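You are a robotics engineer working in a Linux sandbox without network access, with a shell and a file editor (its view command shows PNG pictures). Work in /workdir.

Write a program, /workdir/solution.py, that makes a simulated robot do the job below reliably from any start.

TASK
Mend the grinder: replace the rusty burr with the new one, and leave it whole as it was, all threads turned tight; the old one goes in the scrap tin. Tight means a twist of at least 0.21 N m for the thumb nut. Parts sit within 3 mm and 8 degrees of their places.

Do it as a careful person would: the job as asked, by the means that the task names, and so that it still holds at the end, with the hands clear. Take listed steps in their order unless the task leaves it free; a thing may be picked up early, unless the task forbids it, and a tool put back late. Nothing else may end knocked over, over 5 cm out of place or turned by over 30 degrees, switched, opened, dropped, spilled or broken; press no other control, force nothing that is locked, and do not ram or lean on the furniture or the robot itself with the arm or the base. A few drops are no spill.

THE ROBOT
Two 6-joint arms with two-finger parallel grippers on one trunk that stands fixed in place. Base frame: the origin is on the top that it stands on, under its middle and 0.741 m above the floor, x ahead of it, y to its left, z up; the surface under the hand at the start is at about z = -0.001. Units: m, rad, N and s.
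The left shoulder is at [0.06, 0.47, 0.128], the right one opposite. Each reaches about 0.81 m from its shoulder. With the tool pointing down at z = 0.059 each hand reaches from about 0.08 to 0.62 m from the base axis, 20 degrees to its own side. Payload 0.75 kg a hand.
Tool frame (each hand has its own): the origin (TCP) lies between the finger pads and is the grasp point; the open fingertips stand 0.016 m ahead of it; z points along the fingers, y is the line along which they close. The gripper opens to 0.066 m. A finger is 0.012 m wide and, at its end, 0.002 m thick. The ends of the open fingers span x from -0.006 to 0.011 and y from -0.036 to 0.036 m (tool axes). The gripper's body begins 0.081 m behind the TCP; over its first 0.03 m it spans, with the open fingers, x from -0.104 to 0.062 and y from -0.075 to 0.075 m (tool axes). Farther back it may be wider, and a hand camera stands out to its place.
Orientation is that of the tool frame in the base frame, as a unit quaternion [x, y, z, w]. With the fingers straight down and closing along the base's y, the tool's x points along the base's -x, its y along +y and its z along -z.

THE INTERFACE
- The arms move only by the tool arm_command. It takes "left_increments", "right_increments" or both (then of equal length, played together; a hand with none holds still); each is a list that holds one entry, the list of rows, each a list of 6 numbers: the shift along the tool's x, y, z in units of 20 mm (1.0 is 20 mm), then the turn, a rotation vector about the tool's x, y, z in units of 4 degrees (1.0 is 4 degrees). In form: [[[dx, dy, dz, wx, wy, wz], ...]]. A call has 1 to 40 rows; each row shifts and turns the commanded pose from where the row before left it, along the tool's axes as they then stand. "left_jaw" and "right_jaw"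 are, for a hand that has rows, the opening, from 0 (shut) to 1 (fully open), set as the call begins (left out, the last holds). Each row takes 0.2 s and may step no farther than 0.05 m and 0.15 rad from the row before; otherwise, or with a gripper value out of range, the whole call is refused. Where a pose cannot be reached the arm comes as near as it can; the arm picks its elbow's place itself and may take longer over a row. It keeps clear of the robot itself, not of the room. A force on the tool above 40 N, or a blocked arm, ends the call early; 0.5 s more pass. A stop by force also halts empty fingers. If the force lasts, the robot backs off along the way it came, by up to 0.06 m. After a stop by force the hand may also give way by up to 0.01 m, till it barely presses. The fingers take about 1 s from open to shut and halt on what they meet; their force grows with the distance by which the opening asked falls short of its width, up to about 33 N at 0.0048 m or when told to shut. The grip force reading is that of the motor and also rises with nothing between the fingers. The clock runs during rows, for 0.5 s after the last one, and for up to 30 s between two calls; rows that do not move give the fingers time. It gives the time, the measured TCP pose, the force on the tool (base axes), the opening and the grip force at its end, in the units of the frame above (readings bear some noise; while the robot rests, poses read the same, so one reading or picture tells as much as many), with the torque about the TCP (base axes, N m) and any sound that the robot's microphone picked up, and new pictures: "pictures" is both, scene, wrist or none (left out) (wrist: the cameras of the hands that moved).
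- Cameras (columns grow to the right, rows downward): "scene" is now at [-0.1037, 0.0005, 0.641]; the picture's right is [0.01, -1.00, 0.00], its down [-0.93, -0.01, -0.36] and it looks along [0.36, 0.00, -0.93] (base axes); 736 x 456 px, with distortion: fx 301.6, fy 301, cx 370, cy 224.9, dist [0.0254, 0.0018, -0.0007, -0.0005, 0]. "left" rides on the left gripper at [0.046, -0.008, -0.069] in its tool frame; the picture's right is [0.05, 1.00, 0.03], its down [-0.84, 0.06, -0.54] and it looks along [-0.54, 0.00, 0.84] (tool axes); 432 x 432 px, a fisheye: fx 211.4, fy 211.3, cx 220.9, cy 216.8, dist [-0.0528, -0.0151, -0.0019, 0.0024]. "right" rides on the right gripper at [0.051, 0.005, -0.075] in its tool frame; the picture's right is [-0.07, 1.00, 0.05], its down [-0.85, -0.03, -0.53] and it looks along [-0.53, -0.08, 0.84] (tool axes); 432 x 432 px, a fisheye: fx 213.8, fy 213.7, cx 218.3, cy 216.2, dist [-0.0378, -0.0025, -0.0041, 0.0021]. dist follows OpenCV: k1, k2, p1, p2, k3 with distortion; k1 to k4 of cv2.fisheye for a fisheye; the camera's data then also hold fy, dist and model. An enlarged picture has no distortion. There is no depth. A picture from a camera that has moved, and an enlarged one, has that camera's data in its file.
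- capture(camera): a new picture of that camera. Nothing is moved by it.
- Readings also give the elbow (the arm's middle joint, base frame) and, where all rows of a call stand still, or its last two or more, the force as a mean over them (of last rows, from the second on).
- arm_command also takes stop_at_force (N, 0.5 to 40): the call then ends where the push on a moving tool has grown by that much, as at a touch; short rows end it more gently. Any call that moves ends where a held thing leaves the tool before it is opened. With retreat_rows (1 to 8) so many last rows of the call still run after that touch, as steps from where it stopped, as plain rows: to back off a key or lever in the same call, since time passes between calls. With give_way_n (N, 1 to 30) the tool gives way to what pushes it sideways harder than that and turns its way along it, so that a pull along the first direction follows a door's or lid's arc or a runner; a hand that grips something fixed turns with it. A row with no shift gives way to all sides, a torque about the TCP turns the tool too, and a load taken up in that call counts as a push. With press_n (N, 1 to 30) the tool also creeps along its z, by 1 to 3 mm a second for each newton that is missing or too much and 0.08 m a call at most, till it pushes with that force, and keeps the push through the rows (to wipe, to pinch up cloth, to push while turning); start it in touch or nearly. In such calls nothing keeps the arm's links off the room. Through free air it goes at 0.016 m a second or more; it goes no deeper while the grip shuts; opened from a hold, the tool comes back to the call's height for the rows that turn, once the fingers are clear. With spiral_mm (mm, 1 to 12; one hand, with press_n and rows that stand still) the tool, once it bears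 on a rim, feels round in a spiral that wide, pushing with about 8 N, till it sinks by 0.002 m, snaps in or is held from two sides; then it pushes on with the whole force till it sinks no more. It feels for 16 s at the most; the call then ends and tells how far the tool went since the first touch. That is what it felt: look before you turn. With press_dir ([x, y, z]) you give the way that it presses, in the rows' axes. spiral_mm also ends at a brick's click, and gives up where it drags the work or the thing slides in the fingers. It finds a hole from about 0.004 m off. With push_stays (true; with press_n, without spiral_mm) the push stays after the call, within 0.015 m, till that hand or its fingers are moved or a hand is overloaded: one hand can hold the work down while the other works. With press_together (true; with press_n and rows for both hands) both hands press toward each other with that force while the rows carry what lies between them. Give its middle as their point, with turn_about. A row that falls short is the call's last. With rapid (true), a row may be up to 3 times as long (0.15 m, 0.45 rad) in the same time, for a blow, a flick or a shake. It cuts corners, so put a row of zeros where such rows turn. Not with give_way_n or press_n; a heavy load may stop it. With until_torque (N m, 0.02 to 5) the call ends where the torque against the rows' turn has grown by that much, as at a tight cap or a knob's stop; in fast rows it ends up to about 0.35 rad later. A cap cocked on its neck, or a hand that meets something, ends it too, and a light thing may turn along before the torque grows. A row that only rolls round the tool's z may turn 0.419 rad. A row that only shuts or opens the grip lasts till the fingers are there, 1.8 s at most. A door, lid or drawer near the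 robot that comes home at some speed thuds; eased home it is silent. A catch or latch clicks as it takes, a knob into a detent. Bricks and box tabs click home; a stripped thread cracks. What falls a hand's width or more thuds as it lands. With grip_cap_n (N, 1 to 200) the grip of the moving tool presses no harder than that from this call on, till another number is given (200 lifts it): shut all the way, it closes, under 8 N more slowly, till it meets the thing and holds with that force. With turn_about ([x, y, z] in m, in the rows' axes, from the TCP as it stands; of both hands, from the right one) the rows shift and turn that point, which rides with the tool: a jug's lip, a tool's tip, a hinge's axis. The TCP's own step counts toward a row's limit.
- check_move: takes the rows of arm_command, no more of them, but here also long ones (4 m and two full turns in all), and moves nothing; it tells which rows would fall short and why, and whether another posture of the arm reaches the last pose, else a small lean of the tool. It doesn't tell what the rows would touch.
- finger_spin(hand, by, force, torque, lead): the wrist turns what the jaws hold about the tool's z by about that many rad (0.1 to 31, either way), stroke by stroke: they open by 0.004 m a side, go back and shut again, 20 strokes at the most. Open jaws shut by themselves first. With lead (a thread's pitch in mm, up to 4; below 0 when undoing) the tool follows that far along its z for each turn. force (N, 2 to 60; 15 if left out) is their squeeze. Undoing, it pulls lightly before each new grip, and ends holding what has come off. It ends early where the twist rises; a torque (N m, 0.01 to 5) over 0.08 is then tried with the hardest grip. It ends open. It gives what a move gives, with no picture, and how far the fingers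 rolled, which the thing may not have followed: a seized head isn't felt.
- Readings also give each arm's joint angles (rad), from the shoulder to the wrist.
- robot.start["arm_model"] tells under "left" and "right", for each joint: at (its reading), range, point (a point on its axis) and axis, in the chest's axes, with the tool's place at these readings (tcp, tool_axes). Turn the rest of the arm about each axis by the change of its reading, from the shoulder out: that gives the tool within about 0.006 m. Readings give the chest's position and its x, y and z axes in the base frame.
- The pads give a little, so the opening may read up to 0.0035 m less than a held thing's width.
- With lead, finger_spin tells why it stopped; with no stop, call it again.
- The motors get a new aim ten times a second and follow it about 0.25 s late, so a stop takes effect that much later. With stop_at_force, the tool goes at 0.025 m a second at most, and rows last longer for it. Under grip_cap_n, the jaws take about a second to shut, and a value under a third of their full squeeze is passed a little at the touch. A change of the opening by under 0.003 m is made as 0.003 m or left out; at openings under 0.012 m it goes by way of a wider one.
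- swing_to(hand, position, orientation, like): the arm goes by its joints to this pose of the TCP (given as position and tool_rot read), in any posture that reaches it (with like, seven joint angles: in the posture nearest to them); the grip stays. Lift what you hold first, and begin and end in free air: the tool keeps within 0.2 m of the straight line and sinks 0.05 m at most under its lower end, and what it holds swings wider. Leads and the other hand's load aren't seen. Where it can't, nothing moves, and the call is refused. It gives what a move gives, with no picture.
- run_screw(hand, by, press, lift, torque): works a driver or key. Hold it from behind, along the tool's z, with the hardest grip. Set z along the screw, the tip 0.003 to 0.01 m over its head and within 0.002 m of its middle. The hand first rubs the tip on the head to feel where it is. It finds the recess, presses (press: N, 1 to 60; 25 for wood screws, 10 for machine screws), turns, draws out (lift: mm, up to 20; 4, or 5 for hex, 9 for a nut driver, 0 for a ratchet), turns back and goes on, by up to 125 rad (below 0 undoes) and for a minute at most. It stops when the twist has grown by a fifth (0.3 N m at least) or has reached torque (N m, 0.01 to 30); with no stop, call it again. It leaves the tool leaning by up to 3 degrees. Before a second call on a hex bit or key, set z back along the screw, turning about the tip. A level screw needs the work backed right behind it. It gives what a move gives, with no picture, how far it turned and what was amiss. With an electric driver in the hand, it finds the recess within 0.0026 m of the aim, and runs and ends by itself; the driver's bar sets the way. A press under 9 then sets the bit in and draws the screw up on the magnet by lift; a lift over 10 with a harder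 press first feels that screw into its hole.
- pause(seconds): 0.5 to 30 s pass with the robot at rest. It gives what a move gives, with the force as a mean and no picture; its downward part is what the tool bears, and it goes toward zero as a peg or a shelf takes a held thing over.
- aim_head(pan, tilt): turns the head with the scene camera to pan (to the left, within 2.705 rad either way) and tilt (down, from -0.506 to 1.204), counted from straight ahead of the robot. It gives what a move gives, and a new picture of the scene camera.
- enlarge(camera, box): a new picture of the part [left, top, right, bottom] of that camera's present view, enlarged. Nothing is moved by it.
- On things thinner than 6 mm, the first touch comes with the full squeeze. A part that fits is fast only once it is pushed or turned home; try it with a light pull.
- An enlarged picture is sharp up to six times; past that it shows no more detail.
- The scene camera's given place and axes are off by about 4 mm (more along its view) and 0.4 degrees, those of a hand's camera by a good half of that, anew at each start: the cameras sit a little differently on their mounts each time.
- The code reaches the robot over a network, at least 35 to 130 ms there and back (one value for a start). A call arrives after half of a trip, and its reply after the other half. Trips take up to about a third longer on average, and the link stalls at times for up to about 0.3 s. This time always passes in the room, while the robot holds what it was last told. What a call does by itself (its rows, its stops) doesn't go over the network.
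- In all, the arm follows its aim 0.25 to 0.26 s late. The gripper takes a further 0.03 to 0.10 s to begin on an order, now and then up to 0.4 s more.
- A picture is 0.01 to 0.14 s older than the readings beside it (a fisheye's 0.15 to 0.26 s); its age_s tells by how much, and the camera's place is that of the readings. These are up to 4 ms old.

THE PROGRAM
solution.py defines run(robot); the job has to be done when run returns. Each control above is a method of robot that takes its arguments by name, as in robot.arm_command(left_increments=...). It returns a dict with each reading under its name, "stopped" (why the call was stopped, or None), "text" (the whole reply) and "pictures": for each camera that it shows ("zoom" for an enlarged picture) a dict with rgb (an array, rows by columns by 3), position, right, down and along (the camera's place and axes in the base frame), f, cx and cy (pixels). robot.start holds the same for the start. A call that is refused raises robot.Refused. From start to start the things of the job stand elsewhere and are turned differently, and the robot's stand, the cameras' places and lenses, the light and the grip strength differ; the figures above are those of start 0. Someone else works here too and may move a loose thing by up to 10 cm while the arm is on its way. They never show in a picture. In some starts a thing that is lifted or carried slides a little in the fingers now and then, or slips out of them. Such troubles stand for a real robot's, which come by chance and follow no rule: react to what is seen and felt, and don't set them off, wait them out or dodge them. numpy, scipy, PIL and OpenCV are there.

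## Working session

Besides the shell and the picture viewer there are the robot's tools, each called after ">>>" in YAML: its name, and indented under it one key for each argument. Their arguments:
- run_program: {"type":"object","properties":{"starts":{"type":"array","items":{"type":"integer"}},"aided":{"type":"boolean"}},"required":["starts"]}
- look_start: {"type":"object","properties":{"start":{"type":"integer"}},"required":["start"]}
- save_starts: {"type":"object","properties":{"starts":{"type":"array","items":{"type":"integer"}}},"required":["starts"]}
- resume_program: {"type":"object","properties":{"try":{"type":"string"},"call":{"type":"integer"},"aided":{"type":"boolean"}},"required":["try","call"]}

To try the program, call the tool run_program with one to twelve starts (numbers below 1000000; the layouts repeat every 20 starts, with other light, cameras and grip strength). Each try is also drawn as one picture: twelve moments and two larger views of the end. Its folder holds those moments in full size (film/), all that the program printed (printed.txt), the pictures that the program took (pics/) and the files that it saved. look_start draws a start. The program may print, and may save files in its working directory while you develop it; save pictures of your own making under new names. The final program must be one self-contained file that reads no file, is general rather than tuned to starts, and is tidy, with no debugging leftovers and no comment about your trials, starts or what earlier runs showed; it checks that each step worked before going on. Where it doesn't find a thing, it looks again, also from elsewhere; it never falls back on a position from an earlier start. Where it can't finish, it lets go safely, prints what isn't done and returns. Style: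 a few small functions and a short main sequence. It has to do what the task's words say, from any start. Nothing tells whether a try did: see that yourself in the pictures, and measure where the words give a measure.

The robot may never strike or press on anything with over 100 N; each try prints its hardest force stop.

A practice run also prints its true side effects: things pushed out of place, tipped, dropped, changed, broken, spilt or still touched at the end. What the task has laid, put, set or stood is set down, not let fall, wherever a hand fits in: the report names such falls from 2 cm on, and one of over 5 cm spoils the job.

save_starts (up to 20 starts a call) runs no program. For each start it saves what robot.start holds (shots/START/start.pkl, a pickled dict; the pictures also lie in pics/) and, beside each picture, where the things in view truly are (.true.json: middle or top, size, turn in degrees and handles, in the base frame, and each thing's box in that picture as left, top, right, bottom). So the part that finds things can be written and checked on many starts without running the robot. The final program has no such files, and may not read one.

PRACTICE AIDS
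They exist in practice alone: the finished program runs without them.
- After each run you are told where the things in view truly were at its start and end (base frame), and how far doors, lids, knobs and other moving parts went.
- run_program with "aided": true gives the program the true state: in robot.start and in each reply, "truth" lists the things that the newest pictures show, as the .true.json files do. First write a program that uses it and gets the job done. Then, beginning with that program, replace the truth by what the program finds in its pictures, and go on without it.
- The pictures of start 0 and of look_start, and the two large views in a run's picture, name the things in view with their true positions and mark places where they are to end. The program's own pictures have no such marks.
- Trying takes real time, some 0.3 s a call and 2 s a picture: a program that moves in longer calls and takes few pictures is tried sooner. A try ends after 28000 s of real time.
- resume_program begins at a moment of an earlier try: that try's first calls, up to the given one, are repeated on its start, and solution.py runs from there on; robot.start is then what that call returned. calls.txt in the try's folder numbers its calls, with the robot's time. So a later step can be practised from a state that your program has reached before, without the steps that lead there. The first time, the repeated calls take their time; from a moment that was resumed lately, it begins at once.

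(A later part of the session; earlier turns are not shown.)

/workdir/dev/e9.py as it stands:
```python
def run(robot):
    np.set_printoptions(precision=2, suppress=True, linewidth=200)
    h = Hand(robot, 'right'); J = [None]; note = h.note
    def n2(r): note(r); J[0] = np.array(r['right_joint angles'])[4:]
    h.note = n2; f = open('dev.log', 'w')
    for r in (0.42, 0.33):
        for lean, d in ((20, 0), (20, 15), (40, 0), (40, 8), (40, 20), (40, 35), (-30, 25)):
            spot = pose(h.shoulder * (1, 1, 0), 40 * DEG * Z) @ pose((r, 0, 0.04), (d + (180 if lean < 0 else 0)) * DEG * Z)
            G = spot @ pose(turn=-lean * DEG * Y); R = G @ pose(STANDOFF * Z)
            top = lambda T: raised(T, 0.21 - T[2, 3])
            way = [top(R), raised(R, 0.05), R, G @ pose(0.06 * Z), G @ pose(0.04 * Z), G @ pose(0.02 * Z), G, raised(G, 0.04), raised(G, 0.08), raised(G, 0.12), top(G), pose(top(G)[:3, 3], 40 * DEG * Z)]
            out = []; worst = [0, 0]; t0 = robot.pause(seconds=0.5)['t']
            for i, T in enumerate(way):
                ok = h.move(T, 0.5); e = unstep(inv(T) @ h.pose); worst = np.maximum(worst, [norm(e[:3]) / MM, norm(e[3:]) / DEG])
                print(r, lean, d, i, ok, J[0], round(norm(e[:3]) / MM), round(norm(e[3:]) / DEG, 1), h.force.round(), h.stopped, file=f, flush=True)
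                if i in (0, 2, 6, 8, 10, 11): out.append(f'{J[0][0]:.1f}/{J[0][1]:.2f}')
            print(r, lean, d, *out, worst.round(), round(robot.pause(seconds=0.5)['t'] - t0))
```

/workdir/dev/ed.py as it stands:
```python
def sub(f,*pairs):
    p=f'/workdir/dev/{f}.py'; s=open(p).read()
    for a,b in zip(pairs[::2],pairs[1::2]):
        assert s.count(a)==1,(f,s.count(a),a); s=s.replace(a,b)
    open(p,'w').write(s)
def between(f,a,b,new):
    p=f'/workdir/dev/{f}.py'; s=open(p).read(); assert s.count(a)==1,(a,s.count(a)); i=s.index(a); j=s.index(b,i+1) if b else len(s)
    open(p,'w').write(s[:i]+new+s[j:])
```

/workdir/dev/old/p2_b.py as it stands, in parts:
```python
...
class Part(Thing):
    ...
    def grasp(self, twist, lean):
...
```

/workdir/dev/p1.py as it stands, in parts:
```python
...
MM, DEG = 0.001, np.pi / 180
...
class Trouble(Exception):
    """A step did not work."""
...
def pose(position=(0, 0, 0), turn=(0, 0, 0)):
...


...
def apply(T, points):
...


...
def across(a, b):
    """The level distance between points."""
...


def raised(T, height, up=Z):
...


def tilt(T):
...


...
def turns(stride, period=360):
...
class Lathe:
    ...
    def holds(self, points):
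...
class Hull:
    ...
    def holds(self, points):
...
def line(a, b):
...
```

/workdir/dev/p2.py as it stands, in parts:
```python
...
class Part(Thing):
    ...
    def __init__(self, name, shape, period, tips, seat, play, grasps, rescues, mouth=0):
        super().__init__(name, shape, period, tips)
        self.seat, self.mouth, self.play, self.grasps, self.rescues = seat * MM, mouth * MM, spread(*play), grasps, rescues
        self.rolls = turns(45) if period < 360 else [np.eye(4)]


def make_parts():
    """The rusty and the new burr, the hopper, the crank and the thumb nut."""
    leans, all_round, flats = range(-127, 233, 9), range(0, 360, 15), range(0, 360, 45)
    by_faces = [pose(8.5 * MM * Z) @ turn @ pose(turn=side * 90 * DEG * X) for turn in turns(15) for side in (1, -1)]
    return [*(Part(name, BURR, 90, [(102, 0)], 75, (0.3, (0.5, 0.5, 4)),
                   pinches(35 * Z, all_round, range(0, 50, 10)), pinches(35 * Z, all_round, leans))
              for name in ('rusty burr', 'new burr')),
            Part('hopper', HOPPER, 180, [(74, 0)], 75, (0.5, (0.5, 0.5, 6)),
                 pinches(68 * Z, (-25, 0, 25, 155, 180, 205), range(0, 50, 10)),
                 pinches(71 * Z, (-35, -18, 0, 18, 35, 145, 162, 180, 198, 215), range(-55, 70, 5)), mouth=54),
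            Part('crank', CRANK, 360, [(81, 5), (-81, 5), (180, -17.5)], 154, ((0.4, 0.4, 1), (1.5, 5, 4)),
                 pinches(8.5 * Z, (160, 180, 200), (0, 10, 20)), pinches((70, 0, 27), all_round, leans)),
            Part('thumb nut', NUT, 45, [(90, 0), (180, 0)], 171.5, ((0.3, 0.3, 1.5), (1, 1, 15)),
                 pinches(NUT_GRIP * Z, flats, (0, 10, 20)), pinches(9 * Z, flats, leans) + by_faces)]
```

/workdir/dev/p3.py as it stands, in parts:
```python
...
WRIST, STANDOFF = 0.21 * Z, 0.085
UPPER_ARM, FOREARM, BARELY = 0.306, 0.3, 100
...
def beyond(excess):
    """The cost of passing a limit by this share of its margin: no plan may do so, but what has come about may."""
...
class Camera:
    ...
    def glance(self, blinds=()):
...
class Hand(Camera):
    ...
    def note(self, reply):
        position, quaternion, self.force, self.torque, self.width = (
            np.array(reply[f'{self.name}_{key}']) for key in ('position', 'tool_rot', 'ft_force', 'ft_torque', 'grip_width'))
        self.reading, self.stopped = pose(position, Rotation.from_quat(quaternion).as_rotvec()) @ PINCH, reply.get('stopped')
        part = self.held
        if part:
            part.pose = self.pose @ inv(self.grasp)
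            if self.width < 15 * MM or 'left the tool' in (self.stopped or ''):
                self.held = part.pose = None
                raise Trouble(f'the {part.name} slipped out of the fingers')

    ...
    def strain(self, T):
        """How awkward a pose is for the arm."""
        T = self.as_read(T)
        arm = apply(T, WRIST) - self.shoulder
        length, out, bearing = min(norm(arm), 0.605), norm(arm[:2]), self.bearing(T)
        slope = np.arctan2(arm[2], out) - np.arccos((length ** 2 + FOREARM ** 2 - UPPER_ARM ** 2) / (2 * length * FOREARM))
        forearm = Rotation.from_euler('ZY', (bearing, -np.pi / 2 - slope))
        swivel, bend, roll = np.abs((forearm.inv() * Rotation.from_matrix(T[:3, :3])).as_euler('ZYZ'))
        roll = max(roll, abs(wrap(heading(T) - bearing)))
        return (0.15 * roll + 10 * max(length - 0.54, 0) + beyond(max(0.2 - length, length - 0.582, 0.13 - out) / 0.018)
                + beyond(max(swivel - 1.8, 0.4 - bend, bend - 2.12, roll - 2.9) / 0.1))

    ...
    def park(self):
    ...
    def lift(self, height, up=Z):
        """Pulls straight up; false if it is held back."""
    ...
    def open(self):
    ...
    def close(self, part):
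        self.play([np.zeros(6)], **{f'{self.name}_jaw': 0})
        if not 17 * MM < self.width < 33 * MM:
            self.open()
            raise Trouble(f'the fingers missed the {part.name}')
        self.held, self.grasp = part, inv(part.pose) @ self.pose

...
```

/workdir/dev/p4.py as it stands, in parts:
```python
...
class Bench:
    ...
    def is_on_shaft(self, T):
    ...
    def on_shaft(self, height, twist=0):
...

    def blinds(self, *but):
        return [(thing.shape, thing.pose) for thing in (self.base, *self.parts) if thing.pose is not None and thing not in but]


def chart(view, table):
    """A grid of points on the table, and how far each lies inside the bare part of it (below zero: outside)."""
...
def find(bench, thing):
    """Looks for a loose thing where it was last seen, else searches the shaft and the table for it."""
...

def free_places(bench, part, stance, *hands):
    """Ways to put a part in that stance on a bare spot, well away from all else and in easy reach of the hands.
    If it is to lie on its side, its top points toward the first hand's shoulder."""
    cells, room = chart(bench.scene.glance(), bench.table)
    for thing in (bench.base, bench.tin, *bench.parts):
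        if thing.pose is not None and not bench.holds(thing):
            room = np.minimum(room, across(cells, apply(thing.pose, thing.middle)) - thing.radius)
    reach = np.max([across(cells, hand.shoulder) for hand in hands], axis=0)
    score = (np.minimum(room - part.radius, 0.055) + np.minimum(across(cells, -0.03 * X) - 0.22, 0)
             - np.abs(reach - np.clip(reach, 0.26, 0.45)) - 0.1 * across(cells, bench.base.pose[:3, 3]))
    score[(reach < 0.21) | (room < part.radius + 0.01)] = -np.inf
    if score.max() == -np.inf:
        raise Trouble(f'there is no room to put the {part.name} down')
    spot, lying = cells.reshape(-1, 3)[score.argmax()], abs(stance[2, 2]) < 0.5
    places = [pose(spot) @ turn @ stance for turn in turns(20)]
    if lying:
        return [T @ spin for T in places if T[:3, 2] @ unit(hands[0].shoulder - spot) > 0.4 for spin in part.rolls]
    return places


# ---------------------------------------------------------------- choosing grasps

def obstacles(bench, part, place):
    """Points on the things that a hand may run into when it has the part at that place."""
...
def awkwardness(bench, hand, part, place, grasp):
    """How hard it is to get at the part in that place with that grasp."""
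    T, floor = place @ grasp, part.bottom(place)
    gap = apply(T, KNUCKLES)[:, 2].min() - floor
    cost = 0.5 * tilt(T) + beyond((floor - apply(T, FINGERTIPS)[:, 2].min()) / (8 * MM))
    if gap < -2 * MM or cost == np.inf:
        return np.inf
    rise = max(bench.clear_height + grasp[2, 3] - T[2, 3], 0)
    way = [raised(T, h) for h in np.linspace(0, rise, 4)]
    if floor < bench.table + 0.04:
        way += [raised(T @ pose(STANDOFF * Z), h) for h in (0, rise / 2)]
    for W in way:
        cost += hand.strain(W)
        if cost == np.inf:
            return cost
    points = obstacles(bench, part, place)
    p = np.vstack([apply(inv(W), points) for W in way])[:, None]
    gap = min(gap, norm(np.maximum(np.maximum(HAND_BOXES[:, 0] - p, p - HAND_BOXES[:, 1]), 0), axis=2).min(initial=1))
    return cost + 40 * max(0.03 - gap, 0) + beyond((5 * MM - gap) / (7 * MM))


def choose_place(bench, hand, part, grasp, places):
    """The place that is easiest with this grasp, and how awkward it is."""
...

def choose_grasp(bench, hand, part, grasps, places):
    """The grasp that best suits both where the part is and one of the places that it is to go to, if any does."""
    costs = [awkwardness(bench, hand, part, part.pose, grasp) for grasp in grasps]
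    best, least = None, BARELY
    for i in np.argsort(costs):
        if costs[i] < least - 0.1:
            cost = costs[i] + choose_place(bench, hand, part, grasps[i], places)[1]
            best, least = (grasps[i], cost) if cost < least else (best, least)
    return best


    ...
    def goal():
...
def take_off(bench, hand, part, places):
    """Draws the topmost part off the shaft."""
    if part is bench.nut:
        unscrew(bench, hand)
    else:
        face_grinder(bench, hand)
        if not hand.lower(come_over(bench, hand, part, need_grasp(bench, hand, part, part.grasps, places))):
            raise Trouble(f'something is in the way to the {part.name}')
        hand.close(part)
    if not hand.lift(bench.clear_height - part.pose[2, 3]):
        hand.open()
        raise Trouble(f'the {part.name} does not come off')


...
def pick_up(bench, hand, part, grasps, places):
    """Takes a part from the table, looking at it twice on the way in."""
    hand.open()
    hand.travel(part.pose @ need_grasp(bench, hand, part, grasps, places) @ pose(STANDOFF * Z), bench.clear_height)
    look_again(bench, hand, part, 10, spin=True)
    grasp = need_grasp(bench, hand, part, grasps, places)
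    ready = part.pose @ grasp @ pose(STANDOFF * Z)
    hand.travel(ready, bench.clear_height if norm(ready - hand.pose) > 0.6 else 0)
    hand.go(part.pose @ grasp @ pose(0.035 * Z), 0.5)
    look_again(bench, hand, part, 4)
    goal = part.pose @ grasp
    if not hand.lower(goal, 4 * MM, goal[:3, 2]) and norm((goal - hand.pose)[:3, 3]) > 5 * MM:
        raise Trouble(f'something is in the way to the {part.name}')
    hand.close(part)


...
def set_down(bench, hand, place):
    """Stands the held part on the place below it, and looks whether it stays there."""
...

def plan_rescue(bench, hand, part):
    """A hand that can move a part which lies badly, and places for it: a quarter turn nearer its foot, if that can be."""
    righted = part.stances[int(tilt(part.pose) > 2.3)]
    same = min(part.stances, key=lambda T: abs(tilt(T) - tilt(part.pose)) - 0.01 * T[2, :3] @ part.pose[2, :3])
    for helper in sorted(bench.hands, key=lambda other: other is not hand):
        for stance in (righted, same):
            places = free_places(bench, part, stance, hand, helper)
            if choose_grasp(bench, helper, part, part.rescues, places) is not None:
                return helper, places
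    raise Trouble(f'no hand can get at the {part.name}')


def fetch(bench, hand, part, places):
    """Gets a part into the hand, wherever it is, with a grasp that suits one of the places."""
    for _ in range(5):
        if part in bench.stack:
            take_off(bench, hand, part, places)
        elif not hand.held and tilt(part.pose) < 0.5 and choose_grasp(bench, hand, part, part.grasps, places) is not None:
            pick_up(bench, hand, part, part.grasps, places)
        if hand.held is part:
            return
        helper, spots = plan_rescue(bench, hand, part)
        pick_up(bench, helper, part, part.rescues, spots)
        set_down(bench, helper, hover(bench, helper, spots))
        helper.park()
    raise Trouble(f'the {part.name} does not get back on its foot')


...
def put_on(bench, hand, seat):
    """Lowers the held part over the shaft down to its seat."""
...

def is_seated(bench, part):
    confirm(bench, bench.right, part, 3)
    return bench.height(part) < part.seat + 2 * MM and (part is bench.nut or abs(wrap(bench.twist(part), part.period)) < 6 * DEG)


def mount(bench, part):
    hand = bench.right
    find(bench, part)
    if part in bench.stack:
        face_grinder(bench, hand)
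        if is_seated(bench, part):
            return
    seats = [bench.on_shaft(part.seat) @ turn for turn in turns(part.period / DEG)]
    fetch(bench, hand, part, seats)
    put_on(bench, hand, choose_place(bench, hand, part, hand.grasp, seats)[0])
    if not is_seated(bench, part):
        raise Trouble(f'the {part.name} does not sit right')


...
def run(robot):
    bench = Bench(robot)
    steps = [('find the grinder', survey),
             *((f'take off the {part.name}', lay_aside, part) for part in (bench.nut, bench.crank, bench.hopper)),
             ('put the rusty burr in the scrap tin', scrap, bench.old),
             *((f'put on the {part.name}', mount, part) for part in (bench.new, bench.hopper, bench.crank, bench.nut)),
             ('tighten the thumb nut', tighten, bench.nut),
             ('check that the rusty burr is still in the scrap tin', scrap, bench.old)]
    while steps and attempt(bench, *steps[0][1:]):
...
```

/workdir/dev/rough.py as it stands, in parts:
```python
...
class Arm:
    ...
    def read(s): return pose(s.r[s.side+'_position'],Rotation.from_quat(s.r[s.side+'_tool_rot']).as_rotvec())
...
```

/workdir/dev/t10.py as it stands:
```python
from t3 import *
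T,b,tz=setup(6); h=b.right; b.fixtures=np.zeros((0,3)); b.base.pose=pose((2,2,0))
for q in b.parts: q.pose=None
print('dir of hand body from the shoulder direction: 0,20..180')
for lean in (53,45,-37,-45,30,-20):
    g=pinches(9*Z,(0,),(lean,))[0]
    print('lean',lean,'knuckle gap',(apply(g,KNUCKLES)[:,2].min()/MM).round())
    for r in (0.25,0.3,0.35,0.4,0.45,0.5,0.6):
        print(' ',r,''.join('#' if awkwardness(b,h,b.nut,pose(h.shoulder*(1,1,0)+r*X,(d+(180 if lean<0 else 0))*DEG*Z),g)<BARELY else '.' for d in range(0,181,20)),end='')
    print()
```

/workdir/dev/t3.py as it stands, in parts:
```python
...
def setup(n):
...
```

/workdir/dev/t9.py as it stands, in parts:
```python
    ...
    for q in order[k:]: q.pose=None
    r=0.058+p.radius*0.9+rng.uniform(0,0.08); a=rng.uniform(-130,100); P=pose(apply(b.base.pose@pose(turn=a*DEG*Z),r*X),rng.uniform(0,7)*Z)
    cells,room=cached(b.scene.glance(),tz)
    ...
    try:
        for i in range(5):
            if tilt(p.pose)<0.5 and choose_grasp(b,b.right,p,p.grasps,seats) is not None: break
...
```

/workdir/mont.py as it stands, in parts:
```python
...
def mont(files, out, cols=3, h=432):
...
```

```bash
cd /workdir/dev && export OMP_NUM_THREADS=1; python3 - <<'E'
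from ed import *
sub('p3','''        return (0.15 * roll + 10 * max(length - 0.54, 0) + beyond(max(0.2 - length, length - 0.582, 0.13 - out) / 0.018)
                + beyond(max(swivel - 1.8, 0.4 - bend, bend - 2.12, roll - 2.9) / 0.1))''',
'''        flip = min(0.15 - bend * np.cos(swivel), 0.22 - bend * np.sin(swivel))  # a wrist that gets straight may turn over
        return (0.15 * roll + max(0.4 - bend, 0) + beyond(max(flip, bend - 2.12, max(swivel, roll) - 2.9) / 0.1)
                + 10 * max(length - 0.54, 0) + beyond(max(0.2 - length, length - 0.582, 0.13 - out) / 0.018))''')
between('p4','def free_places','# ---------------------------------------------------------------- choosing','''def free_places(bench, part, stance, *hands):
    """Ways to put a part in that stance on a bare spot, well away from all else and in easy reach of the hands."""
    cells, room = chart(bench.scene.glance(), bench.table)
    for thing in (bench.base, bench.tin, *bench.parts):
        if thing.pose is not None and not bench.holds(thing):
            room = np.minimum(room, across(cells, apply(thing.pose, thing.middle)) - thing.radius)
    reach = np.max([across(cells, hand.shoulder) for hand in hands], axis=0)
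    score = (np.minimum(room - part.radius, 0.055) + np.minimum(across(cells, -0.03 * X) - 0.22, 0)
             - np.abs(reach - np.clip(reach, 0.28, 0.45))
             - 0.1 * np.abs(across(cells, bench.base.pose[:3, 3]) - (0.25 if tilt(stance) else 0)))
    score[(reach < 0.21) | (room < part.radius + 0.01)] = -np.inf
    if score.max() == -np.inf:
        raise Trouble(f'there is no room to put the {part.name} down')
    return [pose(cells.reshape(-1, 3)[score.argmax()]) @ turn @ stance for turn in turns(20)]


''')
sub('p4','''def choose_grasp(bench, hand, part, grasps, places):
    """The grasp that best suits both where the part is and one of the places that it is to go to, if any does."""
    costs = [awkwardness(bench, hand, part, part.pose, grasp) for grasp in grasps]
''','''def choose_grasp(bench, hand, part, grasps, places, origin=None):
    """The grasp that best suits both where the part is and one of the places that it is to go to, if any does."""
    costs = [awkwardness(bench, hand, part, part.pose if origin is None else origin, grasp) for grasp in grasps if places]
''')
between('p4','def plan_rescue','def fetch','''def righted(part, T):
    """The stance that is a quarter turn nearer the part's foot."""
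    return part.stances[int(tilt(T) > 2.3)]


def way_stations(bench, part, stance, hand, helper):
    """Free places in that stance from which the hand can go on righting the part."""
    places = free_places(bench, part, stance, hand, helper)
    if not tilt(stance):
        return places
    onward = way_stations(bench, part, righted(part, stance), hand, hand)
    places = [T for T in places if choose_grasp(bench, hand, part, part.rescues, onward, T) is not None]
    return [T @ roll for T in places for roll in part.rolls]


def plan_rescue(bench, hand, part):
    """A hand that can move a part which lies badly, and places for it: nearer its foot, if that can be."""
    same = min(part.stances, key=lambda T: abs(tilt(T) - tilt(part.pose)) - 0.01 * T[2, :3] @ part.pose[2, :3])
    for helper in sorted(bench.hands, key=lambda other: other is not hand):
        for stance in (righted(part, part.pose), same):
            places = way_stations(bench, part, stance, hand, helper)
            if choose_grasp(bench, helper, part, part.rescues, places) is not None:
                return helper, places
    raise Trouble(f'no hand can get at the {part.name}')


''')
sub('e9','((20, 0), (20, 15), (40, 0), (40, 8), (40, 20), (40, 35), (-30, 25))','((53, 17), (53, 30), (-37, 25), (-37, -25), (62, 20))')
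E
./mk.sh p1.py p2.py p3.py e9.py; (python3 t9.py 0 280 3 > /tmp/a0 & python3 t9.py 1 280 012 > /tmp/a1; wait; cat /tmp/a0 /tmp/a1)
```

```text
('thumb nut', np.int64(0)) max 1s {'!': 9, 'r0': 12, '': 6, 'l0!': 1, 'l0': 1} ['1:r108a-123', '7:r92a13', '14:r148a93', '0:r80a20', '17:r102a99', '19:r75a48', '13:r138a-78', '16:r105a43']
('thumb nut', np.int64(1)) max 3s {'!': 10, 'r90r0': 10, 'r0': 1} ['17:r96a-121', '1:r98a25', '13:r149a-121', '12:r132a-126', '10:r100a-87', '3:r122a91', '13:r114a-92', '9:r89a91']
('thumb nut', np.int64(2)) max 20s {'r180!': 2, '!': 19, 'r90r0': 5} ['11:r139a-129', '0:r88a69', '16:r129a20', '7:r132a-9', '7:r137a-75', '15:r103a-106', '16:r114a-8', '2:r153a90']
('crank', np.int64(0)) max 1s {'r0': 3, '': 2} []
('crank', np.int64(1)) max 8s {'r0': 1, 'r81r0': 3, '!': 4} ['7:r116a89', '13:r105a-103', '14:r117a14', '1:r125a-64']
('crank', np.int64(2)) max 7s {'r0': 3, 'r81r0': 2, '!': 3} ['11:r115a35', '14:r116a-41', '0:r116a-125']
('crank', np.int64(3)) max 26s {'!': 7} ['2:r106a-8', '13:r108a60', '11:r163a-28', '12:r105a-27', '6:r109a91', '0:r179a53', '9:r155a-66']
('hopper', np.int64(0)) max 0s {'': 6} []
('hopper', np.int64(1)) max 4s {'r0': 10, '!': 1} ['19:r125a-1']
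('rusty burr', np.int64(0)) max 1s {'': 9, '!': 1} ['1:r113a-117']
('rusty burr', np.int64(1)) max 5s {'r0': 1, '!': 5, 'r102r0': 4, 'l0': 1} ['5:r127a-66', '14:r162a48', '13:r136a88', '19:r149a95', '16:r142a70']
```

>>> run_program:
  starts: [6]
  aided: true

```text
start 6: the program ran to its end; ended at 323 s after 148 calls; force stops 0; side effects: none; picture: runs/023_start6/film.png
truly, at the start (base frame, m): new burr middle [0.298, -0.115, 0.02], turned -39.0 degrees; brass hopper middle [0.376, -0.045, 0.112], turned -95.0 degrees; grinder handle middle [0.373, -0.079, 0.167], turned -95.0 degrees; thumb nut middle [0.376, -0.045, 0.174], turned 126.0 degrees; rusty burr middle [0.376, -0.045, 0.095], turned -95.0 degrees; scrap tin top [0.35, 0.134, 0.002], turned -91.0 degrees; scrap tin middle [0.35, 0.134, 0.012], turned -91.0 degrees
truly, at the end (base frame, m): new burr middle [0.298, -0.115, 0.02], turned -39.0 degrees; brass hopper middle [0.376, -0.045, 0.112], turned -95.0 degrees; grinder handle middle [0.373, -0.079, 0.167], turned -95.0 degrees; thumb nut middle [0.376, -0.045, 0.174], turned 126.0 degrees; rusty burr middle [0.376, -0.045, 0.095], turned -95.0 degrees; scrap tin top [0.35, 0.134, 0.002], turned -91.0 degrees; scrap tin middle [0.35, 0.134, 0.012], turned -91.0 degrees; leaflet middle [0.635, -0.378, 0.131], turned -85.0 degrees
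0.42 53 17 0.9/0.66 1.7/0.50 2.2/0.48 1.5/0.39 0.9/0.52 -0.0/1.59 [10.  1.] 28
0.42 53 30 1.0/0.93 1.4/0.77 1.8/0.64 1.3/0.64 1.0/0.79 -0.0/1.60 [10.  1.] 26
0.42 -37 25 0.5/0.94 0.7/0.63 1.0/0.42 0.6/0.62 0.4/0.90 -0.0/1.59 [8. 1.] 38
0.42 -37 -25 -0.5/0.95 -0.7/0.64 -1.0/0.42 -0.6/0.63 -0.4/0.89 0.0/1.61 [9. 1.] 38
0.42 62 20 1.3/0.74 2.0/0.78 2.3/0.75 2.0/0.57 1.4/0.54 -0.0/1.60 [10.  1.] 26
0.33 53 17 0.9/0.92 1.4/0.67 2.2/0.57 1.4/0.47 0.9/0.64 0.0/1.52 [7. 1.] 25
0.33 53 30 1.0/1.19 1.3/0.95 1.8/0.73 1.3/0.75 1.0/0.91 -0.0/1.51 [7. 1.] 26
0.33 -37 25 0.5/1.08 0.7/0.73 1.1/0.43 0.6/0.66 0.5/0.96 -0.0/1.52 [6. 1.] 38
0.33 -37 -25 -0.5/1.08 -0.7/0.73 -1.1/0.43 -0.6/0.66 -0.5/0.95 0.0/1.52 [7. 1.] 39
0.33 62 20 1.2/1.10 1.7/0.95 2.3/0.88 1.8/0.65 1.3/0.69 -0.0/1.52 [6. 1.] 27
```

```bash
cd /workdir/dev && export OMP_NUM_THREADS=1; python3 t10.py; cat > t11.py <<'E'
from t3 import *
for n in (16,7,11):
  T,b,tz=setup(n); h=b.right; b.nut.pose=None
  for p in (b.nut,b.crank):
    p.pose=None
    for si in (0,1,len(p.stances)-1):
        t0=time.time(); f=free_places(b,p,p.stances[si],h); w=way_stations(b,p,p.stances[si],h,h)
        print(n,p.name,si,f[0][:3,3].round(2),round(across(f[0][:3,3],h.shoulder),2),len(w),round(time.time()-t0,1))
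E
python3 t11.py
```

```text
dir of hand body from the shoulder direction: 0,20..180
lean 53 knuckle gap 5.0
  0.25 ...####...  0.3 ..#####...  0.35 ..#####...  0.4 .#####....  0.45 .#####....  0.5 .####.....  0.6 .###......
lean 45 knuckle gap 19.0
  0.25 ...#####..  0.3 ..######..  0.35 ..#####...  0.4 .#####....  0.45 .#####....  0.5 .####.....  0.6 .##.......
lean -37 knuckle gap 16.0
  0.25 ...#######  0.3 ..########  0.35 .#######..  0.4 .######...  0.45 .#####....  0.5 .####.....  0.6 .##.......
lean -45 knuckle gap -4.0
  0.25 ..........  0.3 ..........  0.35 ..........  0.4 ..........  0.45 ..........  0.5 ..........  0.6 ..........
lean 30 knuckle gap 44.0
  0.25 ...#####..  0.3 .#######..  0.35 .#######..  0.4 ########..  0.45 ######....  0.5 #####.....  0.6 ##........
lean -20 knuckle gap 57.0
  0.25 .#########  0.3 .#########  0.35 .#########  0.4 .#########  0.45 .######...  0.5 .####.....  0.6 ..........
16 thumb nut 0 [ 0.22 -0.13 -0.  ] 0.38 18 0.0
16 thumb nut 1 [ 0.15 -0.13  0.01] 0.35 56 1.4
16 thumb nut 2 [ 0.15 -0.14  0.01] 0.34 0 5.2
16 crank 0 [ 0.16 -0.14 -0.  ] 0.34 18 0.0
16 crank 1 [ 0.12 -0.12  0.01] 0.35 14 3.6
16 crank 3 [ 0.12 -0.14  0.01] 0.33 0 8.7
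7 thumb nut 0 [ 0.37 -0.28 -0.01] 0.36 18 0.0
7 thumb nut 1 [ 0.36 -0.35  0.01] 0.33 48 1.3
7 thumb nut 2 [ 0.36 -0.36  0.01] 0.32 0 4.3
7 crank 0 [ 0.27 -0.32 -0.01] 0.26 18 0.0
7 crank 1 [ 0.06 -0.17  0.  ] 0.3 14 3.5
7 crank 3 [ 0.06 -0.19  0.01] 0.28 0 8.6
11 thumb nut 0 [ 0.22 -0.17 -0.01] 0.34 18 0.0
11 thumb nut 1 [ 0.3  -0.25  0.  ] 0.33 88 1.4
11 thumb nut 2 [ 0.3  -0.26  0.01] 0.32 144 6.6
11 crank 0 [ 0.16 -0.19 -0.01] 0.3 18 0.0
11 crank 1 [ 0.27 -0.24  0.  ] 0.31 17 3.7
11 crank 3 [ 0.27 -0.26  0.01] 0.3 0 8.6
```

```bash
cd /workdir/dev && export OMP_NUM_THREADS=1; python3 - <<'E'
from ed import *
between('p4','def righted','def fetch','''def plan_rescue(bench, hand, part):
    """A hand that can move a part which lies badly, and places for it: a quarter turn nearer its foot,
    or else such that this turn can follow."""
    righted = part.stances[int(tilt(part.pose) > 2.3)]
    same = min(part.stances, key=lambda T: abs(tilt(T) - tilt(part.pose)) - 0.01 * T[2, :3] @ part.pose[2, :3])
    onward = part.rolled(free_places(bench, part, righted, hand))
    if choose_grasp(bench, hand, part, part.rescues, onward) is not None:
        return hand, onward
    for helper in sorted(bench.hands, key=lambda other: other is not hand):
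        places = part.rolled([T for T in free_places(bench, part, same, hand, helper)
                              if helper is not hand or choose_grasp(bench, hand, part, part.rescues, onward, T) is not None])
        if choose_grasp(bench, helper, part, part.rescues, places) is not None:
            return helper, places
    raise Trouble(f'no hand can get at the {part.name}')


''')
sub('p2',"        self.rolls = turns(45) if period < 360 else [np.eye(4)]\n",'''
    def rolled(self, places):
        """The places, and those to which it can roll from them."""
        return [T @ roll for T in places for roll in turns(45 if self.period < 4 and abs(T[2, 2]) < 0.5 else 360)]
''')
E
cat > t12.py <<'E'
from t3 import *
rng=np.random.default_rng(0); ims=[]
k=int(sys.argv[1])
for n in map(int,sys.argv[3:]):
  T,b,tz=setup(n); order=[b.old,b.hopper,b.crank,b.nut]; p=order[k]
  for q in order[k:]: q.pose=None
  for st in p.stances[:3]:
    im=np.full((400,400,3),255,np.uint8); g=b.base.pose[:3,3]; px=lambda q:(int(200-(q[1]-g[1])*1000),int(200-(q[0]-g[0])*1000))
    for q in obstacles(b,p,pose(g+0.02*X)): cv2.circle(im,px(q),1,(120,120,120),-1)
    for r in (0.06+p.radius*0.8,0.085+p.radius*0.8,0.11+p.radius*0.8,0.14+p.radius*0.8):
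        for a in range(0,360,24):
            P=pose(g+r*np.array([np.cos(a*DEG),np.sin(a*DEG),0]),rng.uniform(0,7)*Z)@st; col=(255,0,0)
            for h,c in ((b.right,(0,170,0)),(b.left,(0,0,255))):
                if any(awkwardness(b,h,p,P,gr)<BARELY for gr in p.rescues): col=c; break
            m=apply(P,p.middle); cv2.circle(im,px(m),4,col,-1); cv2.line(im,px(m),px(m+P[:3,2]*0.012),col,2)
    ims.append(im)
mont(ims,f'/tmp/{sys.argv[2]}.png',len(p.stances[:3]),400)
E
python3 t12.py 3 m0 7 & python3 t12.py 3 m1 16; wait; python3 -c "
import cv2,numpy as np; cv2.imwrite('v1.png',np.vstack([cv2.imread('/tmp/m0.png'),cv2.imread('/tmp/m1.png')]))"
```

```text
(no output)
```

View /workdir/dev/v1.png

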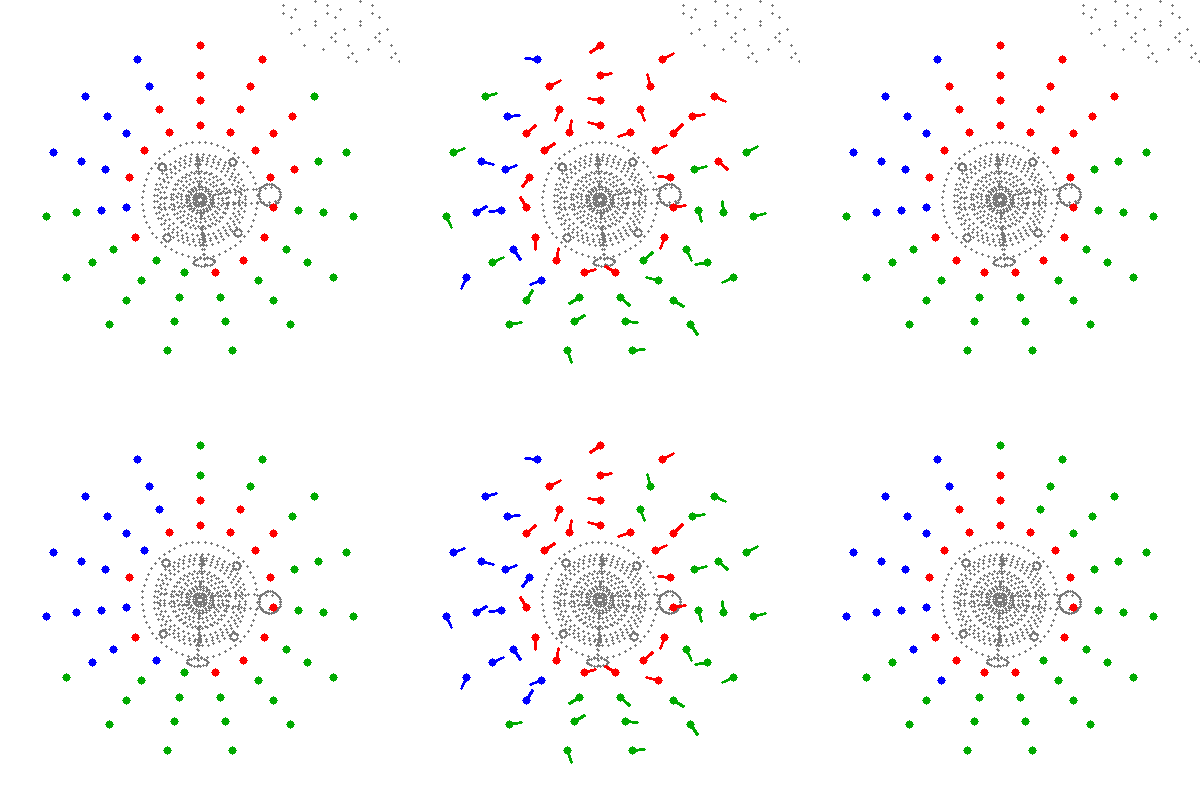

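```bash
cd /workdir/dev && export OMP_NUM_THREADS=1; python3 - <<'E'
from ed import *
sub('p4','''    rise = max(bench.clear_height + grasp[2, 3] - T[2, 3], 0)
    way = [raised(T, h) for h in np.linspace(0, rise, 4)]
    if floor < bench.table + 0.04:
        way += [raised(T @ pose(STANDOFF * Z), h) for h in (0, rise / 2)]
''','''    way = [T @ pose(STANDOFF * t * Z) for t in ((0,) if bench.is_on_shaft(place) else (0, 0.5, 1))]
    way += [raised(way[-1], t * max(bench.clear_height + grasp[2, 3] - way[-1][2, 3], 0)) for t in (0.33, 0.67, 1)]
''','''        raise Trouble(f'something is in the way to the {part.name}')
    hand.close(part)


def hover''','''        raise Trouble(f'something is in the way to the {part.name}')
    hand.close(part)
    hand.lift(STANDOFF, goal[:3, 2])


def hover''')
E
python3 t12.py 3 m0 7 & sed 's/for q in order\[k:\]/for q in order[0:]/' t12.py > t13.py; python3 t13.py 3 m1 7; wait; python3 -c "
import cv2,numpy as np; cv2.imwrite('v1.png',np.vstack([cv2.imread('/tmp/m0.png'),cv2.imread('/tmp/m1.png')]))"; (python3 t3.py 0 > /tmp/a0 & python3 t3.py 1 > /tmp/a1; wait; cat /tmp/a0 /tmp/a1 | grep "NONE\|[2-9]\.")
```

```text
5|0/315|0.7L20|0.0L0|0.1L0|1.0L20|2.3L0|0.1L0|0.0L0|0.7L20|1s
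7|0/315|0.9L10|0.2L0|0.4L10|2.4L40|1.9L20|0.4L10|0.2L0|0.9L10|1s
```

View /workdir/dev/v1.png

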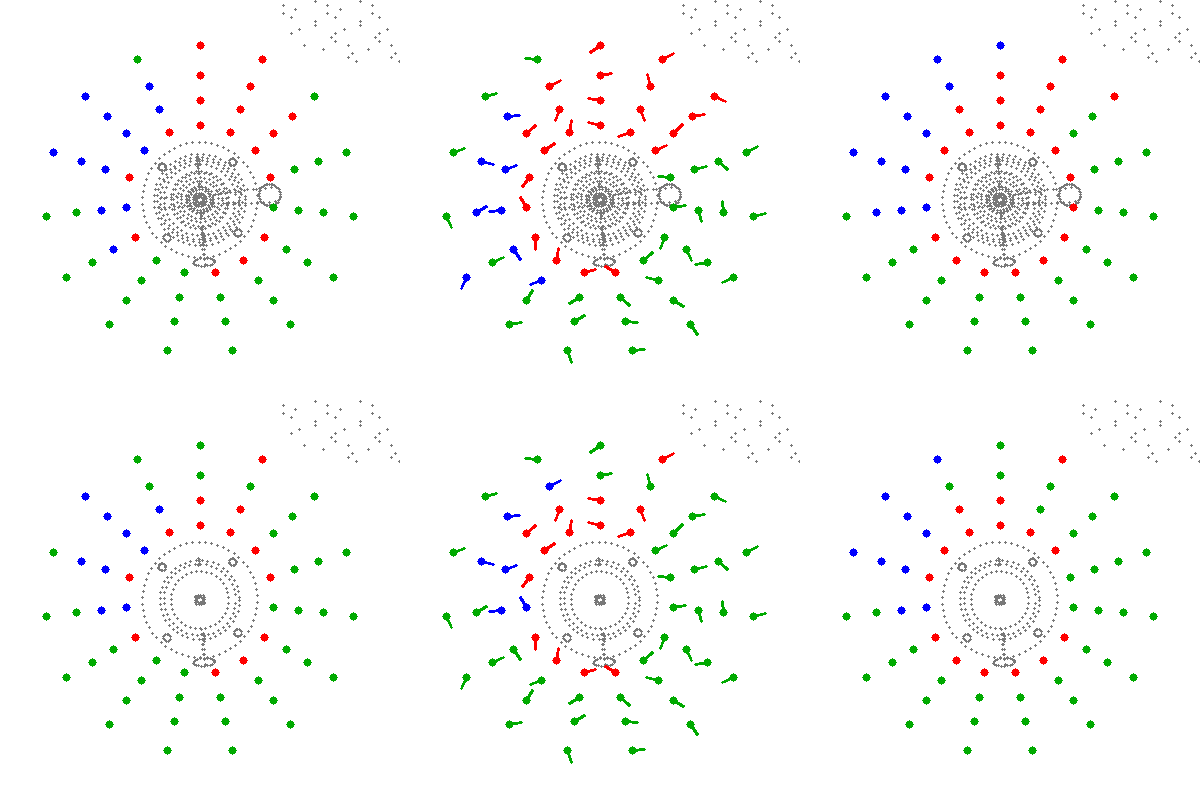

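```bash
cd /workdir/dev && export OMP_NUM_THREADS=1; python3 - <<'E'
from ed import *
between('p3','HAND_BOXES =','FINGERTIPS','''HAND_BOXES = MM * np.array([[(-8, -33, -6), (9, 33, 6)], [(-12, -41, 6), (15, 41, 24)], [(-16, -51, 24), (23, 51, 45)],
                            [(-28, -66, 45), (30, 66, 90)], [(-62, -25, 76), (-30, 25, 90)], [(-62, -75, 90), (108, 75, 200)]])
''')
between('p4','def fetch','def put_away','''def stand_ready(bench, hand, part, places):
    """Gets a loose part on its foot, where the hand can take it to one of the places."""
    for _ in range(7):
        if tilt(part.pose) < 0.5 and choose_grasp(bench, hand, part, part.grasps, places) is not None:
            return
        helper, spots = plan_rescue(bench, hand, part)
        pick_up(bench, helper, part, part.rescues, spots)
        set_down(bench, helper, hover(bench, helper, spots))
        helper.park()
    raise Trouble(f'the {part.name} does not get back on its foot')


def fetch(bench, hand, part, places):
    """Gets a part into the hand, wherever it is, with a grasp that suits one of the places."""
    if part in bench.stack:
        take_off(bench, hand, part, places)
    elif hand.held is not part:
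        stand_ready(bench, hand, part, places)
        pick_up(bench, hand, part, part.grasps, places)


''')
E
sed -i 's/for i in range(5)/for i in range(7)/; s/uniform(-130,100)/uniform(-110,70)/' t9.py
(python3 t9.py 0 280 3 > /tmp/a0 & python3 t9.py 1 280 012 > /tmp/a1; wait; cat /tmp/a0 /tmp/a1)
```

```text
('thumb nut', np.int64(0)) max 5s {'!': 6, 'r0': 26, '': 9} ['1:r108a-105', '2:r103a-96', '5:r76a-6', '2:r134a-94', '8:r81a48', '1:r75a-23']
('thumb nut', np.int64(1)) max 2s {'!': 17, 'r90r0': 22, 'r0': 8} ['17:r96a-103', '1:r133a18', '13:r149a-103', '2:r95a-66', '4:r142a-84', '18:r80a46', '19:r87a11', '1:r90a35']
('thumb nut', np.int64(2)) max 11s {'r180r90r90r0': 7, 'r90r90r0': 27, '!': 3, 'r90r0': 2} ['15:r109a62', '12:r115a-48', '15:r90a65']
('crank', np.int64(0)) max 1s {'r0': 3, '': 9} []
('crank', np.int64(1)) max 5s {'r0': 4, 'r81r0': 5, '!': 6} ['7:r116a61', '13:r105a-89', '14:r117a3', '2:r183a62', '14:r129a33', '15:r160a26']
('crank', np.int64(2)) max 5s {'r81r0': 6, 'r0': 5, '!': 3} ['11:r115a19', '2:r127a-40', '7:r116a65']
('crank', np.int64(3)) max 44s {'!': 10, 'l162l162l162l162l162l162l162!': 1} ['2:r106a-15', '13:r108a39', '11:r163a-30', '12:r105a-30', '6:r109a63', '0:r179a33', '3:r119a-59', '3:r121a-2']
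('hopper', np.int64(0)) max 0s {'': 19, 'r0': 1} []
('hopper', np.int64(1)) max 3s {'r0': 14, '!': 4} ['2:r162a-78', '19:r125a-9', '18:r136a-12', '0:r138a44']
('rusty burr', np.int64(0)) max 0s {'': 18} []
('rusty burr', np.int64(1)) max 9s {'r0': 3, 'r102r0': 10, '!': 4, 'l102l102r102r0': 1} ['14:r162a29', '13:r102a-93', '3:r157a45', '18:r87a-104']
```

```bash
cd /workdir/dev && export OMP_NUM_THREADS=1; python3 - <<'E'
from ed import *
sub('p2',"[(81, 5), (-81, 5), (180, -17.5)]","[(81, 5), (-81, 5)]")
sub('p3',"self.width < 15 * MM","self.width < 12.5 * MM","17 * MM < self.width","13 * MM < self.width")
sub('p4','''    def blinds(self''','''    def seats(self, part):
        return [self.on_shaft(part.seat) @ turn for turn in turns(part.period / DEG)]

    def blinds(self''',
'''    seats = [bench.on_shaft(part.seat) @ turn for turn in turns(part.period / DEG)]
    fetch(bench, hand, part, seats)
    put_on(bench, hand, choose_place(bench, hand, part, hand.grasp, seats)[0])
''','''    fetch(bench, hand, part, bench.seats(part))
    put_on(bench, hand, choose_place(bench, hand, part, hand.grasp, bench.seats(part))[0])
''',
'''def is_seated''','''def prepare(bench, *parts):
    """Rights what has fallen over, while the bare grinder leaves most room for that."""
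    for part in parts:
        find(bench, part)
        stand_ready(bench, bench.right, part, bench.seats(part))


def is_seated''',
'''scrap, bench.old),
''','''scrap, bench.old),
             ('stand the parts ready', prepare, bench.hopper, bench.crank, bench.nut),
''','norm(ready - hand.pose) > 0.6','norm(ready - hand.pose) > 0.5')
E
./mk.sh p1.py p2.py p3.py p4.py log.py; python3 -c "import ast;ast.parse(open('/workdir/solution.py').read())"; python3 -m pyflakes ../solution.py 2>&1 | head
```

```text
python3.13: No module named pyflakes
```

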